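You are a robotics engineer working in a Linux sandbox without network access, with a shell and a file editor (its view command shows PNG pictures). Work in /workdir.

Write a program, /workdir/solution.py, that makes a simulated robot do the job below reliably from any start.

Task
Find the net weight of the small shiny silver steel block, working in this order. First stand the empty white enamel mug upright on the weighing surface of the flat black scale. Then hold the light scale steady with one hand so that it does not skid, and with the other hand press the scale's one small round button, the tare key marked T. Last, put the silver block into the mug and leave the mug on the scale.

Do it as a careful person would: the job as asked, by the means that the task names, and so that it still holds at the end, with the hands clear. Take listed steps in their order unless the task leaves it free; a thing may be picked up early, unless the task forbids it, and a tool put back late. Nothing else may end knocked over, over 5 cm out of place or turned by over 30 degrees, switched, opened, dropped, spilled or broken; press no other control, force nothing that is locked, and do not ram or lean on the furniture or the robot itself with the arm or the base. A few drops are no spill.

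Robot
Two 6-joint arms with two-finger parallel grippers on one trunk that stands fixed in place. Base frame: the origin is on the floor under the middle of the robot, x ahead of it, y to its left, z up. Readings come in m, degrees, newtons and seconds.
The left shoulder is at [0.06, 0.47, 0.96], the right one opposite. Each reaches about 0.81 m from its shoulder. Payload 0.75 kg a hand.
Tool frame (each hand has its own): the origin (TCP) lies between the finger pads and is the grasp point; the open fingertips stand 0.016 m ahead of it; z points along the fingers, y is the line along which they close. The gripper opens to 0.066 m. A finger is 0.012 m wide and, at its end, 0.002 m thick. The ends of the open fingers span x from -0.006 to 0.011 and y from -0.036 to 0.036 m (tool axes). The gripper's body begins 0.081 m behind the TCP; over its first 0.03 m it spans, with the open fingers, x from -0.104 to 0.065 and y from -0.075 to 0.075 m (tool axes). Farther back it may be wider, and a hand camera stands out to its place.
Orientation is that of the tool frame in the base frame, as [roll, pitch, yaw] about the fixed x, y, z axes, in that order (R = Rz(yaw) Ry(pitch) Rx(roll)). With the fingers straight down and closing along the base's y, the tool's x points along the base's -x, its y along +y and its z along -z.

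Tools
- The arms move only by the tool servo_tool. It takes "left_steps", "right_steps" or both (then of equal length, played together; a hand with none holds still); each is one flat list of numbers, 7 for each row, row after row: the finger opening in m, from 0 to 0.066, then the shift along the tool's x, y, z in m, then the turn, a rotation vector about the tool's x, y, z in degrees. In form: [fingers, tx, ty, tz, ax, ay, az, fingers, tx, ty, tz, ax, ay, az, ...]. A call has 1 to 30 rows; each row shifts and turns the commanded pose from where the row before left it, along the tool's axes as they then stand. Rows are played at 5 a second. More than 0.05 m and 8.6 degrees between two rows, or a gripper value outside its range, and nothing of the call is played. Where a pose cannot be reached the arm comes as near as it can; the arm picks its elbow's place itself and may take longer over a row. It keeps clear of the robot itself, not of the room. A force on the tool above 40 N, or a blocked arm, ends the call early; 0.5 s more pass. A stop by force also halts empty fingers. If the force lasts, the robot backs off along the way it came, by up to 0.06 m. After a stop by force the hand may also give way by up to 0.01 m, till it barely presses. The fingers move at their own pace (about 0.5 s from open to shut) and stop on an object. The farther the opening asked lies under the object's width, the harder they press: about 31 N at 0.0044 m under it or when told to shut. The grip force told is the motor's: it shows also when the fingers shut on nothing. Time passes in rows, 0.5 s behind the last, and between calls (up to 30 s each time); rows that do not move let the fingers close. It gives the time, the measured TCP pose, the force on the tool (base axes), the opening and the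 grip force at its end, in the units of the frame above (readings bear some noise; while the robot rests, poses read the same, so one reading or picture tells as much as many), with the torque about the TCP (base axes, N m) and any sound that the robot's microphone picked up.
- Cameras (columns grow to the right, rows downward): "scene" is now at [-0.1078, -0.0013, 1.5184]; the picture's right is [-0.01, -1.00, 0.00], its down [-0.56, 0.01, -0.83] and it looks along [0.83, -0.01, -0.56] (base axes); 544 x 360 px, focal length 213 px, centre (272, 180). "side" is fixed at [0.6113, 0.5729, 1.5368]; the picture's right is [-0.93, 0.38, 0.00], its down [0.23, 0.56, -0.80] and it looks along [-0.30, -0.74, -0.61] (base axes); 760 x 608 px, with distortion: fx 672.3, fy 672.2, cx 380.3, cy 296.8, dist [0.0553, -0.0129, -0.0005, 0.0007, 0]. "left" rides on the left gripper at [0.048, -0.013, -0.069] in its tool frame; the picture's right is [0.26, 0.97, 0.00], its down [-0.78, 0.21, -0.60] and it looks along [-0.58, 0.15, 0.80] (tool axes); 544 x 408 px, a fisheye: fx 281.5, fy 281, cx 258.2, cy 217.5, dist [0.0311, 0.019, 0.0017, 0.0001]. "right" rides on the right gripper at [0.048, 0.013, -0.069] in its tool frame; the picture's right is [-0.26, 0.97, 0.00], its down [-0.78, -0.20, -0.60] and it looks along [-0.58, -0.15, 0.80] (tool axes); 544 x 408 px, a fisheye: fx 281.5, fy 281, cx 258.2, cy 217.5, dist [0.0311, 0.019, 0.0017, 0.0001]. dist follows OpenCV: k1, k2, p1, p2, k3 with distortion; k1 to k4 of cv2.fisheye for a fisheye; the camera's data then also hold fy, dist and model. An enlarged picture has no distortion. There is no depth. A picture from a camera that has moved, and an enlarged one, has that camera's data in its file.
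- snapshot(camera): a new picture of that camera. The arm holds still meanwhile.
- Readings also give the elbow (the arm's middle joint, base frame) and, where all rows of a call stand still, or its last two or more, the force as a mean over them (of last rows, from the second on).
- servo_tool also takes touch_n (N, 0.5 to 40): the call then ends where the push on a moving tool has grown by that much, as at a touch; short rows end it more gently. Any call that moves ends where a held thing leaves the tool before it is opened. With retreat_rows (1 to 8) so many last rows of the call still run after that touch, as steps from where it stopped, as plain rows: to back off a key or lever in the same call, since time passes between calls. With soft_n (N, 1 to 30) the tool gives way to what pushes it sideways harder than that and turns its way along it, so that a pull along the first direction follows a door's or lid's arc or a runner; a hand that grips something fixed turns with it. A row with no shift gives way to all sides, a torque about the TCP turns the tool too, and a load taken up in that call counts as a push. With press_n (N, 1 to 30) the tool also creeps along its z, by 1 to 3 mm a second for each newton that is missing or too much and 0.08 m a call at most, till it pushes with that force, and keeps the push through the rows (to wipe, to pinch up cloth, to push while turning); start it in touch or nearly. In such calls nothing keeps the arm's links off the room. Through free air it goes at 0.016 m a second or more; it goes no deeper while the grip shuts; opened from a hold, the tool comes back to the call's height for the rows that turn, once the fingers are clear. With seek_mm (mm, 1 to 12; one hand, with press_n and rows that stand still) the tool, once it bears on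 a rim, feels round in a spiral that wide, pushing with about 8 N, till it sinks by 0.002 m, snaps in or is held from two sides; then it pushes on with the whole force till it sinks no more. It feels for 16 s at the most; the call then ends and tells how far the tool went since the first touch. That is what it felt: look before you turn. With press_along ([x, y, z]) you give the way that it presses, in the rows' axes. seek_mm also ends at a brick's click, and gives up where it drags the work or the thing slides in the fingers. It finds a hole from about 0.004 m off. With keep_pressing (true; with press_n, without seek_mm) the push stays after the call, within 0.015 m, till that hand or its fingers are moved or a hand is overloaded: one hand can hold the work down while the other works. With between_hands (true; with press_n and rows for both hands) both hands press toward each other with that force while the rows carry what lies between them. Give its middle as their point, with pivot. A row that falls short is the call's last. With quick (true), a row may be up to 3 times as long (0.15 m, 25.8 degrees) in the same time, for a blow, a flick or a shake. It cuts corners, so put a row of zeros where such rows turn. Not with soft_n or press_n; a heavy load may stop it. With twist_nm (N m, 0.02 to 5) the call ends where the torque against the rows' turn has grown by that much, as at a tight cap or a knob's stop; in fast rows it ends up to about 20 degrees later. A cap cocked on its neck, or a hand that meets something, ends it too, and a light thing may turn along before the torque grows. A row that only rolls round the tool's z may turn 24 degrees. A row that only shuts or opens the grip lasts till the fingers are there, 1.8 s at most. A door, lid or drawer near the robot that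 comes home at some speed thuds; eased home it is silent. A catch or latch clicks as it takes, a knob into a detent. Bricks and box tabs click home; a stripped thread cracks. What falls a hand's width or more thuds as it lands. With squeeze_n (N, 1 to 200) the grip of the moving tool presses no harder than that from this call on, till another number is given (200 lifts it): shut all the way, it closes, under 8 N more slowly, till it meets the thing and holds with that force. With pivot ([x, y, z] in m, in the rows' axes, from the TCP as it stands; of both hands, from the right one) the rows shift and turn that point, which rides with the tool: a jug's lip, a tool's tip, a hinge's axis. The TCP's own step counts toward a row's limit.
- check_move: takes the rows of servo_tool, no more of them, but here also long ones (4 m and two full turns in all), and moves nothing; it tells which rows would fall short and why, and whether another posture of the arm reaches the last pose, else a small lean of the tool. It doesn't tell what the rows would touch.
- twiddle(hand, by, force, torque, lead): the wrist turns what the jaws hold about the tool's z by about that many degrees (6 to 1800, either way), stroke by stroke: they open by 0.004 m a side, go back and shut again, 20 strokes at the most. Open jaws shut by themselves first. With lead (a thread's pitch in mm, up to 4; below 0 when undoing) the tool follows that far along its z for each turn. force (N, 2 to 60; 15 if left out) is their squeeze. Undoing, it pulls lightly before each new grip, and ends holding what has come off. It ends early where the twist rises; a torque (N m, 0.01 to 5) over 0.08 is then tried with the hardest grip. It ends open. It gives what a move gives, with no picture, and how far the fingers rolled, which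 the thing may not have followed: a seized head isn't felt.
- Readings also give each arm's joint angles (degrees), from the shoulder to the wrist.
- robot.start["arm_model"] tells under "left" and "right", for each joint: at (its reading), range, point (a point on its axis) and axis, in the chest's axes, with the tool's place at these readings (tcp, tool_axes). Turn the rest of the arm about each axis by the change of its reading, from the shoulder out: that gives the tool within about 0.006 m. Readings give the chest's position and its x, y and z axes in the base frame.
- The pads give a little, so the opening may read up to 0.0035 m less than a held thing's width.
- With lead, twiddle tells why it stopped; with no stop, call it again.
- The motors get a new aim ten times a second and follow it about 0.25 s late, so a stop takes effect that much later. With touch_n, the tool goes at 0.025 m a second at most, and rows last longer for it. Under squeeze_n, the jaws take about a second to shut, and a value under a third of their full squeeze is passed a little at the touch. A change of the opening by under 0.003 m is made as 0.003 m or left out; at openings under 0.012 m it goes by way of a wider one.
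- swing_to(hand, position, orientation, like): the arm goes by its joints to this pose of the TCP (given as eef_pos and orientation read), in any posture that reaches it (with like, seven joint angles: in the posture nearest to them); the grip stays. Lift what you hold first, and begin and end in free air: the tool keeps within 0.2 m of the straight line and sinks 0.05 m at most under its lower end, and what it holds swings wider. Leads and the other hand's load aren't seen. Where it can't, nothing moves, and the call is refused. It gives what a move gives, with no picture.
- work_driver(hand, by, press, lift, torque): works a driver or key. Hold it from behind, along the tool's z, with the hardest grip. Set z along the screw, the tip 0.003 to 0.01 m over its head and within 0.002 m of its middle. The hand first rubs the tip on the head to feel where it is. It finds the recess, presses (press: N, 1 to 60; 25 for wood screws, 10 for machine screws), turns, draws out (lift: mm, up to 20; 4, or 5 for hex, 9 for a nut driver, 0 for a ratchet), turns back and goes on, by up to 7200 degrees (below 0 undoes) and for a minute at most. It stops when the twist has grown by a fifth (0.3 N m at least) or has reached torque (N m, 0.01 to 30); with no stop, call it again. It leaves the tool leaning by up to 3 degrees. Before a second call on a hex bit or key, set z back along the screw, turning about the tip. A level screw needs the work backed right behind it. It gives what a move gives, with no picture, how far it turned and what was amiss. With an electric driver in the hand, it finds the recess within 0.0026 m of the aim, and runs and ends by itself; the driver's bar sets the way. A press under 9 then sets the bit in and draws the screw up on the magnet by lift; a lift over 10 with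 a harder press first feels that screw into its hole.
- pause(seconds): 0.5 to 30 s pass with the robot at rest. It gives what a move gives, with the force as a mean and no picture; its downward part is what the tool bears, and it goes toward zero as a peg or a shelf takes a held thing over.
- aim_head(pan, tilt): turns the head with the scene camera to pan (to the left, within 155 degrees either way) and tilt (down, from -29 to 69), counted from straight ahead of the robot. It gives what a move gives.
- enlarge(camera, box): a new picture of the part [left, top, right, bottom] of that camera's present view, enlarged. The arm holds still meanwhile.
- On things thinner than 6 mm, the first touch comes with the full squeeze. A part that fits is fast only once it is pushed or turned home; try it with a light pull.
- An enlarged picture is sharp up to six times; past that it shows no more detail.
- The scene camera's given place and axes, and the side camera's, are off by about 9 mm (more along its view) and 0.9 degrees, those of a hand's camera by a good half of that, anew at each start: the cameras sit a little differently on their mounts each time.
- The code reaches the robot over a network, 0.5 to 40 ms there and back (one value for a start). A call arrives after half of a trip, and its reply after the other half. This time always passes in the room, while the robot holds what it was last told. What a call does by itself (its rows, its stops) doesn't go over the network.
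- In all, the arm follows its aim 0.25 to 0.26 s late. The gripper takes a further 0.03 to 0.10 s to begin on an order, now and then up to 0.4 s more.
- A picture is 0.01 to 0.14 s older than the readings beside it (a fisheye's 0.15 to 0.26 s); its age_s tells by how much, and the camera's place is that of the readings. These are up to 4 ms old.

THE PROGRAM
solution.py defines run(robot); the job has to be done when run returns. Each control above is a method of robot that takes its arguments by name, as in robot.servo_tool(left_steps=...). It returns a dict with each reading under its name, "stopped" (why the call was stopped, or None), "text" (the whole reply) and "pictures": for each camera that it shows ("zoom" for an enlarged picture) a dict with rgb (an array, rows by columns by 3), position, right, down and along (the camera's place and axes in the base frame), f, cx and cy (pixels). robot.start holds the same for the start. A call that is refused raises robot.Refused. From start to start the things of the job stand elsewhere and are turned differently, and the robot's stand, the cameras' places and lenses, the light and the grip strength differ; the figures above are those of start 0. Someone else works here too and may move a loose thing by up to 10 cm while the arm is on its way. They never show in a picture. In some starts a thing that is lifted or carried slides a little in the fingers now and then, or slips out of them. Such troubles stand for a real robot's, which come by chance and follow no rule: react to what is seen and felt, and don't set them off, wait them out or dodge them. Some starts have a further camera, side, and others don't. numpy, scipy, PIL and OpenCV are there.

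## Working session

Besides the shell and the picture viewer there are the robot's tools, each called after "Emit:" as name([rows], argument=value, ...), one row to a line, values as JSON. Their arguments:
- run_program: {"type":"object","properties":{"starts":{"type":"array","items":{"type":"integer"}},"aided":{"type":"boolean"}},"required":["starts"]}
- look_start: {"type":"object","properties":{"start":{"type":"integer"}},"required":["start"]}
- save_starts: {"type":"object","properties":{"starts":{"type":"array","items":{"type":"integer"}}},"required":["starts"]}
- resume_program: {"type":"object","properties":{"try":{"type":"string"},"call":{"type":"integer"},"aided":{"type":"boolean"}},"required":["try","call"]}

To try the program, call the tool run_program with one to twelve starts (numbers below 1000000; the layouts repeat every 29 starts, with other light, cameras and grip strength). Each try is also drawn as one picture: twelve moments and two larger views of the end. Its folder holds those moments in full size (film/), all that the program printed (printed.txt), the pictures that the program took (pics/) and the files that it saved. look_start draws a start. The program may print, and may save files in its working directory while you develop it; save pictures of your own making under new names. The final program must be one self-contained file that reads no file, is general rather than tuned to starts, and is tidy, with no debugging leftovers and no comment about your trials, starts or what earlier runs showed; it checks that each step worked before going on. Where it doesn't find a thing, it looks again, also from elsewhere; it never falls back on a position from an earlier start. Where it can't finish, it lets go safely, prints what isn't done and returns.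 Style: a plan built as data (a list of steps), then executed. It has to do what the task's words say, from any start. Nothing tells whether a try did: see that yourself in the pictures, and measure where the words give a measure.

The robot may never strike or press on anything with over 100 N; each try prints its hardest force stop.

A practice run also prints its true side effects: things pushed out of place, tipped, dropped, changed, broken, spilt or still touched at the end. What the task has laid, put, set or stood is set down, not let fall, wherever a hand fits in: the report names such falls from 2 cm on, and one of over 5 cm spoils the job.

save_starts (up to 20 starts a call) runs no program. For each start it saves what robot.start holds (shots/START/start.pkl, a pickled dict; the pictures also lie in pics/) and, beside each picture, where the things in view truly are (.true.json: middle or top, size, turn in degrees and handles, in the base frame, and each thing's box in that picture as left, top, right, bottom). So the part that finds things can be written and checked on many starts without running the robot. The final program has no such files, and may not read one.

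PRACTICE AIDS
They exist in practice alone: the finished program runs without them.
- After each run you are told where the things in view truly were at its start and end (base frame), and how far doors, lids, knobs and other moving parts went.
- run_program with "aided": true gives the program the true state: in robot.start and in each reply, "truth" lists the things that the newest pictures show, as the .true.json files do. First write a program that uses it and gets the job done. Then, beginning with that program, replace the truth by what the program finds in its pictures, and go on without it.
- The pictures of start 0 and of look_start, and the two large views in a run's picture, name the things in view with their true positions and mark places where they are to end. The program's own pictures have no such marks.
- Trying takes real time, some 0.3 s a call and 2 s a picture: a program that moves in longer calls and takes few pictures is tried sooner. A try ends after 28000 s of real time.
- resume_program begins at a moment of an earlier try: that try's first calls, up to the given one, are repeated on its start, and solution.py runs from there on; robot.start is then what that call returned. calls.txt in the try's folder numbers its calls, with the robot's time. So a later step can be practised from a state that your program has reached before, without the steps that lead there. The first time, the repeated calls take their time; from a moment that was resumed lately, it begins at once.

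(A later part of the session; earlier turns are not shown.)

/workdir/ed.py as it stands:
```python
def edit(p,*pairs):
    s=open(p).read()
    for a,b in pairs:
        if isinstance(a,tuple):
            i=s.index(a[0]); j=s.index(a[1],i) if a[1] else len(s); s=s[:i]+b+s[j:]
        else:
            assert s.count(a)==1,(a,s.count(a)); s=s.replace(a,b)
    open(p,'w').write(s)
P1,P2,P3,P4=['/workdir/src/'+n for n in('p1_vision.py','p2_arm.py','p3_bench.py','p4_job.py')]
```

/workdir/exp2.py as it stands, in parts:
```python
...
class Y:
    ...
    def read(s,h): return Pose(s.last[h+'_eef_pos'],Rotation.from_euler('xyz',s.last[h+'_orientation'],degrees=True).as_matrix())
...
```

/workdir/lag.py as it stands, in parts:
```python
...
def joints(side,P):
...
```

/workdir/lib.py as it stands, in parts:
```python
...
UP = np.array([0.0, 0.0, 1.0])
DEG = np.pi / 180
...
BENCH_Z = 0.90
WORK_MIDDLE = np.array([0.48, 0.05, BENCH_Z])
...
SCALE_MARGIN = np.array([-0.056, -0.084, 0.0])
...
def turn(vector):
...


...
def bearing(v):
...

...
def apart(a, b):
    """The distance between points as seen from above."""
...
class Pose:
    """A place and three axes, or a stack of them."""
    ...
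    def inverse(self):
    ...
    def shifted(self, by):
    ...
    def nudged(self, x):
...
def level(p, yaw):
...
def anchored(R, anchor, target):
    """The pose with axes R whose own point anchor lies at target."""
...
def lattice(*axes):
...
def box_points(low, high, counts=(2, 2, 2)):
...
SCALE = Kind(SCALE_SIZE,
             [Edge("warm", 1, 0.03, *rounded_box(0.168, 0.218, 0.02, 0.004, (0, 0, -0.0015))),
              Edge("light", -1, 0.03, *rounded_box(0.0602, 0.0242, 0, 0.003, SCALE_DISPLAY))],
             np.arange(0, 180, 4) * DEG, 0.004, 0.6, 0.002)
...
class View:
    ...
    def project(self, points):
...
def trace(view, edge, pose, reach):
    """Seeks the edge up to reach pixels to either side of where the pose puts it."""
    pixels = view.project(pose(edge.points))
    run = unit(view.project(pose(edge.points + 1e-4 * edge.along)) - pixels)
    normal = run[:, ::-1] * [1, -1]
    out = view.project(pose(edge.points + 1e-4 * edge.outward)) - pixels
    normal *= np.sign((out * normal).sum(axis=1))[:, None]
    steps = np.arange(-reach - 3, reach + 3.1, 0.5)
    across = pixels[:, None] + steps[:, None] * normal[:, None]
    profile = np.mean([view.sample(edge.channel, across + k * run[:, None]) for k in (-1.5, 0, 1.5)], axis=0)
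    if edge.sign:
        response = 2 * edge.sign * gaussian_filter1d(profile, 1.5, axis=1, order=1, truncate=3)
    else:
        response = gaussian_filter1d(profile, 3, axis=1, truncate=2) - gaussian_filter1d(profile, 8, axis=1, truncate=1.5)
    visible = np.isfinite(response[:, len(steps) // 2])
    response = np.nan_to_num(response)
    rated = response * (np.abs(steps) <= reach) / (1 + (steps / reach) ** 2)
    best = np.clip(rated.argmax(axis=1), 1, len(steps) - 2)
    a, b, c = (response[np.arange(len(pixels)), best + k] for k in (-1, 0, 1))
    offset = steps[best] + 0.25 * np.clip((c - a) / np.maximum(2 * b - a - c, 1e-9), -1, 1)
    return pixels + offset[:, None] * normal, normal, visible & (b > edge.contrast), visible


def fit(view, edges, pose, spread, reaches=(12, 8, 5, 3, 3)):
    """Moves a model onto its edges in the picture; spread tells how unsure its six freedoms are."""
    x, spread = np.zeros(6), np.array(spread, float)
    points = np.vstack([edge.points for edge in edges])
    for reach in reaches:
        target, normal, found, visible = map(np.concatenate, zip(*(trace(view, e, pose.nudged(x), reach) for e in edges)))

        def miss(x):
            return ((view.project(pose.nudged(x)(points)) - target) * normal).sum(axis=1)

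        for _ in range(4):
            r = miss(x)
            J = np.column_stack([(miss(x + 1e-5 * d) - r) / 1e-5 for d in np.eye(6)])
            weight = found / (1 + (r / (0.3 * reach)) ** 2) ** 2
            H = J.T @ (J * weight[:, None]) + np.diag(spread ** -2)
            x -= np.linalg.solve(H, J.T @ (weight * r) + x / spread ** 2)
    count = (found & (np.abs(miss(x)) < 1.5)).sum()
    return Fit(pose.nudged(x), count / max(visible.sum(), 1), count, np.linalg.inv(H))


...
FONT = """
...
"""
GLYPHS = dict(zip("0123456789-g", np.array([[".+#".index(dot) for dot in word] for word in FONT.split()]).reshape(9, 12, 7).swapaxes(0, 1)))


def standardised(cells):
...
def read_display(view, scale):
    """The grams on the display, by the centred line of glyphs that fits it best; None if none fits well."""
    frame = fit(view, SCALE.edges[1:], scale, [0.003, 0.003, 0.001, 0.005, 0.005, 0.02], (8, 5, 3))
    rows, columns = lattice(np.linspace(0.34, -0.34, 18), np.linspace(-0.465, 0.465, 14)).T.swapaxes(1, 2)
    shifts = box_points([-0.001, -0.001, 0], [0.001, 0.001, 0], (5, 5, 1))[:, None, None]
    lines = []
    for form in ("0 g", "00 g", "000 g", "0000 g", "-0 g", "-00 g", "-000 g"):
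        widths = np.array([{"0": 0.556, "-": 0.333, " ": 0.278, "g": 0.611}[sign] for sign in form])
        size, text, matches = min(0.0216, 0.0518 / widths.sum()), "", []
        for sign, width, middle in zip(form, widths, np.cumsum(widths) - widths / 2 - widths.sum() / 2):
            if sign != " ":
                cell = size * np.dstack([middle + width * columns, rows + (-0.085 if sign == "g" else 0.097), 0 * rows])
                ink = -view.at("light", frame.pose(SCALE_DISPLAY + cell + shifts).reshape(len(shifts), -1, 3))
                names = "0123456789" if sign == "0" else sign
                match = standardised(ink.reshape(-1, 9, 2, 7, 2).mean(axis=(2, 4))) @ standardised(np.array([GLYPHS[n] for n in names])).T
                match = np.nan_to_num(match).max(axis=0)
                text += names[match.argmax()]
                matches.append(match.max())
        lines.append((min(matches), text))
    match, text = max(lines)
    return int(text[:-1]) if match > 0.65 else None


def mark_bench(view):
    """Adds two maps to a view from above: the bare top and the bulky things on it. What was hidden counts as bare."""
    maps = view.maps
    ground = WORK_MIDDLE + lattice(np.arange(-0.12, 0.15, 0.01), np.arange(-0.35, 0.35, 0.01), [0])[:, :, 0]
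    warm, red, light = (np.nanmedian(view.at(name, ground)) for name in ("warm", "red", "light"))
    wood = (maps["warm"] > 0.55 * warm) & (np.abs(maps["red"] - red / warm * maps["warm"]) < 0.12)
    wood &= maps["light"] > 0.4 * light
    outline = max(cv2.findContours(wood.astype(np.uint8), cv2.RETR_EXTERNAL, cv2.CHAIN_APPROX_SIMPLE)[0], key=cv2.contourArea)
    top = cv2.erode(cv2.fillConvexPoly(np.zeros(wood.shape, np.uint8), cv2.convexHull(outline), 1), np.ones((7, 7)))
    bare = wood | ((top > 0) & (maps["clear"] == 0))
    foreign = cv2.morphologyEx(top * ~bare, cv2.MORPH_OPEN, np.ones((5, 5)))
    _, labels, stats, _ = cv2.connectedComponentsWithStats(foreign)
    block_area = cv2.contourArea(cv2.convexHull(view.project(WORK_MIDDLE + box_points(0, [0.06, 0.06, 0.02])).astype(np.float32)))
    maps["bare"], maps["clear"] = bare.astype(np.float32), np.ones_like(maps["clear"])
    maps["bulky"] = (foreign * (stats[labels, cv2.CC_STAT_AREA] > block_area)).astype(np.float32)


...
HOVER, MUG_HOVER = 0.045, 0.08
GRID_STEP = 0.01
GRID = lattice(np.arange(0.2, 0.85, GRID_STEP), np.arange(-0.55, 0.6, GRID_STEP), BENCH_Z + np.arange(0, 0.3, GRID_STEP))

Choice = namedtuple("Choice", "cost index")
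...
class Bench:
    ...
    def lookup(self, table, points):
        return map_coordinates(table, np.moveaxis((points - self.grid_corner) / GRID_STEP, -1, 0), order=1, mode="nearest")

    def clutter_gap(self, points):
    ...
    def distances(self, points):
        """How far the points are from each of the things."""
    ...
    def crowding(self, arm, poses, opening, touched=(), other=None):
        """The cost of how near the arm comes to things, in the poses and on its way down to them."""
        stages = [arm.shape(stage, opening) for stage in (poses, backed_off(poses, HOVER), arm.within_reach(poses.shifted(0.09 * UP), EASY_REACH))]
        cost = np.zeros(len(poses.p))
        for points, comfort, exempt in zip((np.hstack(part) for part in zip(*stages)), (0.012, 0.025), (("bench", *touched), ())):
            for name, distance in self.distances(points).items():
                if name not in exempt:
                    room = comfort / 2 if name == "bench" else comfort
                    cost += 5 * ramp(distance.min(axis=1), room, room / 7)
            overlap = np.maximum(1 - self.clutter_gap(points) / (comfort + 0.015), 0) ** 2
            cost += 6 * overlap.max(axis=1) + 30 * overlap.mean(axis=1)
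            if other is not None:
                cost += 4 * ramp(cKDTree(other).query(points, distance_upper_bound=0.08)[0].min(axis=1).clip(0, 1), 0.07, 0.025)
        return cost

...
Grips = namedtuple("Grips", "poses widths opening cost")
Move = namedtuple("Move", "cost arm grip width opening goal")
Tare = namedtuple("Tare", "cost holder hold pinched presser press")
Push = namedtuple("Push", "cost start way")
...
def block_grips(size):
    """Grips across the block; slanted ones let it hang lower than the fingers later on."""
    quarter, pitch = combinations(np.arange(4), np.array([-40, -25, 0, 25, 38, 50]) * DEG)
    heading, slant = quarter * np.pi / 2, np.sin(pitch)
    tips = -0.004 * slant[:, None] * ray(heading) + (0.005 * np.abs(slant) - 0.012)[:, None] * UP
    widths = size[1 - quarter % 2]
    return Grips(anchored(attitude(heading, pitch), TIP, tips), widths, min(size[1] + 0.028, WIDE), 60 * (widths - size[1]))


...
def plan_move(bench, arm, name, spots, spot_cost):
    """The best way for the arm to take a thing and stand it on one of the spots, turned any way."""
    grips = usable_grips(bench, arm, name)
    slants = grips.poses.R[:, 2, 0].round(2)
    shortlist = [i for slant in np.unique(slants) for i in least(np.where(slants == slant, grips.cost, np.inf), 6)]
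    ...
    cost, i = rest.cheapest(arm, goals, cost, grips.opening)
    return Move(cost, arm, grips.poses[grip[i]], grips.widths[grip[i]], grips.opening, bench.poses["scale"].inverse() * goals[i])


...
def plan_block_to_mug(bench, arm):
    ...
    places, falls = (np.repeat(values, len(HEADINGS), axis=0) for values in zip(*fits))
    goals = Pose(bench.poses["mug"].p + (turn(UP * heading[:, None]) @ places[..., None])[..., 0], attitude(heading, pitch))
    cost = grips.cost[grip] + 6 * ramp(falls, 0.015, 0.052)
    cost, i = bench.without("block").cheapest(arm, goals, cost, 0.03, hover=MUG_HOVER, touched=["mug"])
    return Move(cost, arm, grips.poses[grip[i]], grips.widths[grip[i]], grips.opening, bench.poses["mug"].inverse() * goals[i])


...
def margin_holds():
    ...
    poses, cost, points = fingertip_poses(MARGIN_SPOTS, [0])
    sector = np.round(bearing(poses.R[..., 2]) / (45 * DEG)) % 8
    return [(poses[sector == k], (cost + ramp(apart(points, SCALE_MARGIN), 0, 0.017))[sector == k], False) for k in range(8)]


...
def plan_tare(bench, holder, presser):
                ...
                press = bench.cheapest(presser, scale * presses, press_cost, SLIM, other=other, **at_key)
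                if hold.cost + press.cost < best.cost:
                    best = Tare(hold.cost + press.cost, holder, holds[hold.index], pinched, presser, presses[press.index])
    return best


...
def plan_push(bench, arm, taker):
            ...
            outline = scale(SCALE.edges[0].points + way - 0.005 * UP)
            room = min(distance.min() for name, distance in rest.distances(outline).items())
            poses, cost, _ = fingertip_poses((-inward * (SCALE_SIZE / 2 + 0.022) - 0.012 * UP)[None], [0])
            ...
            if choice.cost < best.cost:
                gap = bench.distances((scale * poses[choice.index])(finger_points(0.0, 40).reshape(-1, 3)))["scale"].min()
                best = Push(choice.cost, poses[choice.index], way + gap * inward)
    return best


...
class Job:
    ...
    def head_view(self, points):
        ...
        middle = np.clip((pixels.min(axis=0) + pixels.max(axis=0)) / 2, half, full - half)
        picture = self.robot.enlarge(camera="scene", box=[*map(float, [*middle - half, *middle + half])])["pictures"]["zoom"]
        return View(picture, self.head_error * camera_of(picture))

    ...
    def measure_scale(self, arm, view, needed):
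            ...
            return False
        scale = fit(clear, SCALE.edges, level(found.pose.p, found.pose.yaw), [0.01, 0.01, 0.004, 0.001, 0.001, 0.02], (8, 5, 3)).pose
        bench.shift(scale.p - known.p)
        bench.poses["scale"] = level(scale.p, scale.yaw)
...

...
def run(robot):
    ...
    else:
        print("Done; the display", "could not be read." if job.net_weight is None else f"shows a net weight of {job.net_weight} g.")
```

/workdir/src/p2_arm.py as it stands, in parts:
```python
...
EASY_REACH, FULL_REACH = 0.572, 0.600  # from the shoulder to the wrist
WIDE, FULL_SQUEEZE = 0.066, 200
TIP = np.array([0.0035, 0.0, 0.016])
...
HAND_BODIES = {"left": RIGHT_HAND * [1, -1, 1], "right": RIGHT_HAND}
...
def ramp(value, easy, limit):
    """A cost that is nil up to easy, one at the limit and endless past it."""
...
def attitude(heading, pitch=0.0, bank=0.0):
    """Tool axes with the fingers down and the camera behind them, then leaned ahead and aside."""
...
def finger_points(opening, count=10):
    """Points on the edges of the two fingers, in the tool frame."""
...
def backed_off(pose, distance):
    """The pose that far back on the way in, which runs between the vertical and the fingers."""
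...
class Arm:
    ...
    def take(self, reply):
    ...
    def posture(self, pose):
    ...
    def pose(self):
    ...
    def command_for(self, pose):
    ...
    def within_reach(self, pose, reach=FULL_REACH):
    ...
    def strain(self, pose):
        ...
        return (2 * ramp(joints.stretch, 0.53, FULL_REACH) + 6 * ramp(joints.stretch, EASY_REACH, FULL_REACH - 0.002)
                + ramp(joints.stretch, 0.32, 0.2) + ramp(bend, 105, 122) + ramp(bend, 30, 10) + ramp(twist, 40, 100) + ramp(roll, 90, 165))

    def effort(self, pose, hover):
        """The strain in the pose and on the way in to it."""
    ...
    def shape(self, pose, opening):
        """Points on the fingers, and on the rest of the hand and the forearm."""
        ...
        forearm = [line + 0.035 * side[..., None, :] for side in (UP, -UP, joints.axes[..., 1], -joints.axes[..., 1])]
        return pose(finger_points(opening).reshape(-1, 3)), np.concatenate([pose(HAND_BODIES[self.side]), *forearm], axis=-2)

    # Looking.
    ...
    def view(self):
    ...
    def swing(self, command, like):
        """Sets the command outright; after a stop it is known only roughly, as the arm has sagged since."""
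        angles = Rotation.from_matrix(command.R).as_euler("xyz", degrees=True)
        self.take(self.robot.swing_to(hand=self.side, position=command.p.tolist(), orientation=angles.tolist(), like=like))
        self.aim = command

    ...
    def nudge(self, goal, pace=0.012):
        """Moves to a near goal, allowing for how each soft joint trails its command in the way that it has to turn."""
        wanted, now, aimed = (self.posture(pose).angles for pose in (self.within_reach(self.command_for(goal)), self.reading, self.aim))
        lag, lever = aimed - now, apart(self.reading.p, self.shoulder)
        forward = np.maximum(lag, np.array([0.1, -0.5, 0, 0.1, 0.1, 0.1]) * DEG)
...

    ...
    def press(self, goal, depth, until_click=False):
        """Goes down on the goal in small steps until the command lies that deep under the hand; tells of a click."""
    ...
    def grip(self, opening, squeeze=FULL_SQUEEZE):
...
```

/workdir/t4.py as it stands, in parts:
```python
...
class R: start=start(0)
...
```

```bash
cd /workdir && python3 t4.py > /tmp/t4_before.txt 2>&1; python3 - <<'E'
from ed import *
edit(P1,
('''        response = gaussian_filter1d(profile, 3, axis=1, truncate=2) - gaussian_filter1d(profile, 8, axis=1, truncate=1.5)
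''','''        response = gaussian_filter1d(profile, 3, axis=1, truncate=2)
        response -= gaussian_filter1d(profile, 8, axis=1, truncate=1.5)
'''),
('''        target, normal, found, visible = map(np.concatenate, zip(*(trace(view, e, pose.nudged(x), reach) for e in edges)))
''','''        traces = [trace(view, edge, pose.nudged(x), reach) for edge in edges]
        target, normal, found, visible = map(np.concatenate, zip(*traces))
'''),
('''GLYPHS = dict(zip("0123456789-g", np.array([[".+#".index(dot) for dot in word] for word in FONT.split()]).reshape(9, 12, 7).swapaxes(0, 1)))
''','''FONT_DOTS = np.array([[".+#".index(dot) for dot in word] for word in FONT.split()]).reshape(9, 12, 7)
GLYPHS = dict(zip("0123456789-g", FONT_DOTS.swapaxes(0, 1)))
'''),
('''                match = standardised(ink.reshape(-1, 9, 2, 7, 2).mean(axis=(2, 4))) @ standardised(np.array([GLYPHS[n] for n in names])).T
                match = np.nan_to_num(match).max(axis=0)
''','''                dots, glyphs = ink.reshape(-1, 9, 2, 7, 2).mean(axis=(2, 4)), np.array([GLYPHS[n] for n in names])
                match = np.nan_to_num(standardised(dots) @ standardised(glyphs).T).max(axis=0)
'''),
('''    outline = max(cv2.findContours(wood.astype(np.uint8), cv2.RETR_EXTERNAL, cv2.CHAIN_APPROX_SIMPLE)[0], key=cv2.contourArea)
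''','''    outlines = cv2.findContours(wood.astype(np.uint8), cv2.RETR_EXTERNAL, cv2.CHAIN_APPROX_SIMPLE)[0]
    outline = max(outlines, key=cv2.contourArea)
'''),
('''    block_area = cv2.contourArea(cv2.convexHull(view.project(WORK_MIDDLE + box_points(0, [0.06, 0.06, 0.02])).astype(np.float32)))
''','''    small = view.project(WORK_MIDDLE + box_points(0, [0.06, 0.06, 0.02]))
    small_area = cv2.contourArea(cv2.convexHull(small.astype(np.float32)))
'''),
('> block_area))','> small_area))'))
edit(P2,
('''                + ramp(joints.stretch, 0.32, 0.2) + ramp(bend, 105, 122) + ramp(bend, 30, 10) + ramp(twist, 40, 100) + ramp(roll, 90, 165))
''','''                + ramp(joints.stretch, 0.32, 0.2) + ramp(bend, 105, 122) + ramp(bend, 30, 10)
                + ramp(twist, 40, 100) + ramp(roll, 90, 165))
'''),
('''        return pose(finger_points(opening).reshape(-1, 3)), np.concatenate([pose(HAND_BODIES[self.side]), *forearm], axis=-2)
''','''        rest = np.concatenate([pose(HAND_BODIES[self.side]), *forearm], axis=-2)
        return pose(finger_points(opening).reshape(-1, 3)), rest
'''),
('''        angles = Rotation.from_matrix(command.R).as_euler("xyz", degrees=True)
        self.take(self.robot.swing_to(hand=self.side, position=command.p.tolist(), orientation=angles.tolist(), like=like))
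''','''        angles = Rotation.from_matrix(command.R).as_euler("xyz", degrees=True).tolist()
        self.take(self.robot.swing_to(hand=self.side, position=command.p.tolist(), orientation=angles, like=like))
'''),
('''        wanted, now, aimed = (self.posture(pose).angles for pose in (self.within_reach(self.command_for(goal)), self.reading, self.aim))
''','''        goal = self.within_reach(self.command_for(goal))
        wanted, now, aimed = (self.posture(pose).angles for pose in (goal, self.reading, self.aim))
'''))
edit(P3,
('''GRID = lattice(np.arange(0.2, 0.85, GRID_STEP), np.arange(-0.55, 0.6, GRID_STEP), BENCH_Z + np.arange(0, 0.3, GRID_STEP))
''','''GRID = BENCH_Z * UP + lattice(*(np.arange(*span, GRID_STEP) for span in ((0.2, 0.85), (-0.55, 0.6), (0, 0.3))))
'''),
('''        return map_coordinates(table, np.moveaxis((points - self.grid_corner) / GRID_STEP, -1, 0), order=1, mode="nearest")
''','''        cells = np.moveaxis((points - self.grid_corner) / GRID_STEP, -1, 0)
        return map_coordinates(table, cells, order=1, mode="nearest")
'''),
(('''        stages = [arm.shape(stage, opening)''','''            for name, distance in self.distances(points)'''),
'''        stages = (poses, backed_off(poses, HOVER), arm.within_reach(poses.shifted(0.09 * UP), EASY_REACH))
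        fingers, rest = map(np.hstack, zip(*(arm.shape(stage, opening) for stage in stages)))
        cost = np.zeros(len(poses.p))
        for points, comfort, exempt in ((fingers, 0.012, ("bench", *touched)), (rest, 0.025, ())):
'''),
('''                cost += 4 * ramp(cKDTree(other).query(points, distance_upper_bound=0.08)[0].min(axis=1).clip(0, 1), 0.07, 0.025)
''','''                gap = cKDTree(other).query(points, distance_upper_bound=0.08)[0].min(axis=1)
                cost += 4 * ramp(gap.clip(0, 1), 0.07, 0.025)
'''),
('''    widths = size[1 - quarter % 2]
    return Grips(anchored(attitude(heading, pitch), TIP, tips), widths, min(size[1] + 0.028, WIDE), 60 * (widths - size[1]))
''','''    widths, opening = size[1 - quarter % 2], min(size[1] + 0.028, WIDE)
    return Grips(anchored(attitude(heading, pitch), TIP, tips), widths, opening, 60 * (widths - size[1]))
'''),
('''    return Move(cost, arm, grips.poses[grip[i]], grips.widths[grip[i]], grips.opening, bench.poses["scale"].inverse() * goals[i])
''','''    goal = bench.poses["scale"].inverse() * goals[i]
    return Move(cost, arm, grips.poses[grip[i]], grips.widths[grip[i]], grips.opening, goal)
'''),
('''    goals = Pose(bench.poses["mug"].p + (turn(UP * heading[:, None]) @ places[..., None])[..., 0], attitude(heading, pitch))
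''','''    places = (turn(UP * heading[:, None]) @ places[..., None])[..., 0]
    goals = Pose(bench.poses["mug"].p + places, attitude(heading, pitch))
'''),
('''    return Move(cost, arm, grips.poses[grip[i]], grips.widths[grip[i]], grips.opening, bench.poses["mug"].inverse() * goals[i])
''','''    goal = bench.poses["mug"].inverse() * goals[i]
    return Move(cost, arm, grips.poses[grip[i]], grips.widths[grip[i]], grips.opening, goal)
'''),
('''    sector = np.round(bearing(poses.R[..., 2]) / (45 * DEG)) % 8
    return [(poses[sector == k], (cost + ramp(apart(points, SCALE_MARGIN), 0, 0.017))[sector == k], False) for k in range(8)]
''','''    cost += ramp(apart(points, SCALE_MARGIN), 0, 0.017)
    sector = np.round(bearing(poses.R[..., 2]) / (45 * DEG)) % 8
    return [(poses[sector == k], cost[sector == k], False) for k in range(8)]
'''),
('''                if hold.cost + press.cost < best.cost:
                    best = Tare(hold.cost + press.cost, holder, holds[hold.index], pinched, presser, presses[press.index])
''','''                total = hold.cost + press.cost
                if total < best.cost:
                    best = Tare(total, holder, holds[hold.index], pinched, presser, presses[press.index])
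'''),
('for name, distance in rest.distances(outline).items())','for distance in rest.distances(outline).values())'),
('''                gap = bench.distances((scale * poses[choice.index])(finger_points(0.0, 40).reshape(-1, 3)))["scale"].min()
                best = Push(choice.cost, poses[choice.index], way + gap * inward)
''','''                start = poses[choice.index]
                gap = bench.distances((scale * start)(finger_points(0.0, 40).reshape(-1, 3)))["scale"].min()
                best = Push(choice.cost, start, way + gap * inward)
'''))
edit(P4,
('''        picture = self.robot.enlarge(camera="scene", box=[*map(float, [*middle - half, *middle + half])])["pictures"]["zoom"]
''','''        box = np.concatenate([middle - half, middle + half]).tolist()
        picture = self.robot.enlarge(camera="scene", box=box)["pictures"]["zoom"]
'''),
('''        scale = fit(clear, SCALE.edges, level(found.pose.p, found.pose.yaw), [0.01, 0.01, 0.004, 0.001, 0.001, 0.02], (8, 5, 3)).pose
''','''        spread = [0.01, 0.01, 0.004, 0.001, 0.001, 0.02]
        scale = fit(clear, SCALE.edges, level(found.pose.p, found.pose.yaw), spread, (8, 5, 3)).pose
'''),
('''    else:
        print("Done; the display", "could not be read." if job.net_weight is None else f"shows a net weight of {job.net_weight} g.")
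''','''    elif job.net_weight is None:
        print("Done; the display could not be read.")
    else:
        print(f"Done; the display shows a net weight of {job.net_weight} g.")
'''))
E
./mk final; awk 'length>120{print FILENAME":"FNR":"$0}' src/*.py; python3 t4.py > /tmp/t4_after.txt 2>&1; diff <(sed -E 's/ [0-9.]+s$//' /tmp/t4_before.txt) <(sed -E 's/ [0-9.]+s$//' /tmp/t4_after.txt) && echo same; cat /tmp/t4_after.txt
```

```text
1581 lib.py
same
0 direct inf relay 2.0 mug 1.9 l[t37 r-20 s0.557] tare 3.0 top l[t9 r31 s0.479] r[t35 r-141 s0.559] block 4.0 l[t37 r78 s0.463] l[t24 r4 s0.555] fall 42 7.5s
1 mug 1.0 l[t30 r-25 s0.533] tare 7.7 PINCH l[t8 r53 s0.478] r[t52 r39 s0.568] block 2.1 l[t39 r64 s0.388] l[t16 r1 s0.533] fall 35 6.1s
2 mug 2.4 l[t37 r-20 s0.571] tare 7.2 PINCH l[t8 r-1 s0.510] r[t46 r30 s0.562] block 4.2 l[t39 r-109 s0.466] l[t31 r0 s0.549] fall 41 5.7s
3 direct 6.0 relay 2.1 mug 2.1 l[t37 r-24 s0.562] tare 5.8 PINCH r[t31 r-56 s0.542] l[t14 r-84 s0.524] block 3.5 l[t39 r78 s0.541] l[t31 r-4 s0.538] fall 41 5.7s
4 mug 3.8 l[t37 r-18 s0.581] tare 5.4 PINCH r[t23 r3 s0.544] l[t0 r-4 s0.471] block 5.0 l[t40 r75 s0.373] l[t23 r-1 s0.522] fall 45 3.5s
5 lack 38 push 1.2 l[t0 r-91 s0.523] [ -0.  -54.3   0. ] mug 0.2 l[t12 r39 s0.530] tare 8.0 top r[t59 r0 s0.578] l[t24 r4 s0.572] block 1.8 l[t40 r28 s0.451] l[t16 r0 s0.515] fall 35 4.7s
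6 mug 0.8 l[t21 r-31 s0.547] tare 7.3 top r[t59 r-43 s0.570] l[t24 r2 s0.567] block 1.8 l[t39 r45 s0.363] l[t15 r-3 s0.509] fall 35 3.6s
7 direct inf relay 2.0 mug 1.9 l[t37 r16 s0.557] tare 3.3 top r[t55 r-12 s0.570] l[t14 r-69 s0.520] block 2.1 l[t37 r-13 s0.429] l[t7 r54 s0.489] fall 34 5.1s
8 direct inf relay 1.9 mug 1.7 l[t36 r-23 s0.546] tare 5.8 PINCH r[t31 r-31 s0.546] l[t17 r79 s0.532] block 3.0 l[t39 r-84 s0.358] l[t23 r-11 s0.535] fall 37 4.9s
9 direct inf relay 1.9 mug 1.6 l[t30 r32 s0.520] tare 7.5 PINCH r[t40 r-7 s0.548] l[t41 r-27 s0.558] block 5.2 l[t39 r100 s0.335] l[t40 r5 s0.545] fall 45 4.9s
10 lack 24 push 0.2 l[t0 r-86 s0.511] [54.  0.  0.] mug 0.9 l[t21 r-31 s0.552] tare 4.7 top l[t0 r-8 s0.443] r[t61 r-55 s0.580] block 2.1 l[t37 r98 s0.404] l[t8 r2 s0.539] fall 34 5.6s
11 direct inf relay 1.9 mug 1.7 l[t37 r30 s0.546] tare 3.5 top l[t9 r39 s0.507] r[t41 r-137 s0.509] block 4.5 l[t39 r101 s0.413] l[t31 r0 s0.561] fall 41 8.4s
12 mug 2.3 l[t37 r-30 s0.569] tare 4.6 top r[t59 r-52 s0.575] l[t31 r-99 s0.541] block 2.7 l[t39 r61 s0.470] l[t24 r-2 s0.548] fall 37 3.2s
13 mug 1.7 r[t37 r75 s0.512] tare 2.1 top r[t37 r-44 s0.562] l[t24 r-62 s0.502] block 4.9 r[t39 r-92 s0.404] r[t40 r5 s0.552] fall 45 3.3s
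14 direct inf relay 1.9 mug 1.7 l[t37 r-23 s0.546] tare 6.8 PINCH r[t31 r8 s0.532] l[t41 r-22 s0.541] block 3.8 l[t39 r-79 s0.417] l[t31 r-1 s0.549] fall 41 5.1s
15 direct inf relay 2.1 mug 1.3 l[t29 r27 s0.551] tare 3.7 top l[t9 r-26 s0.463] r[t57 r-61 s0.556] block 5.2 l[t24 r-11 s0.547] l[t15 r0 s0.544] fall 39 3.6s
16 direct 6.6 relay 1.7 mug 1.6 l[t37 r-38 s0.515] tare 5.7 PINCH r[t40 r-35 s0.531] l[t9 r-27 s0.513] block 4.5 l[t39 r80 s0.464] l[t40 r3 s0.545] fall 45 5.5s
Traceback (most recent call last):
  File "/workdir/t4.py", line 30, in <module>
    out+=['mug %.1f'%m.cost,desc(m.arm,b.poses['mug']*m.grip)]
                                       ~~~~~~~~~~~~~~^~~~~~~
  File "<string>", line 80, in __mul__
AttributeError: 'NoneType' object has no attribute 'p'
```

```bash
cd /workdir && ./mk final && cmp lib.py solution.py && grep -n -i -E "truth|open\(|pickle|debug|start [0-9]|run [0-9]" solution.py
```

```text
1581 lib.py
```

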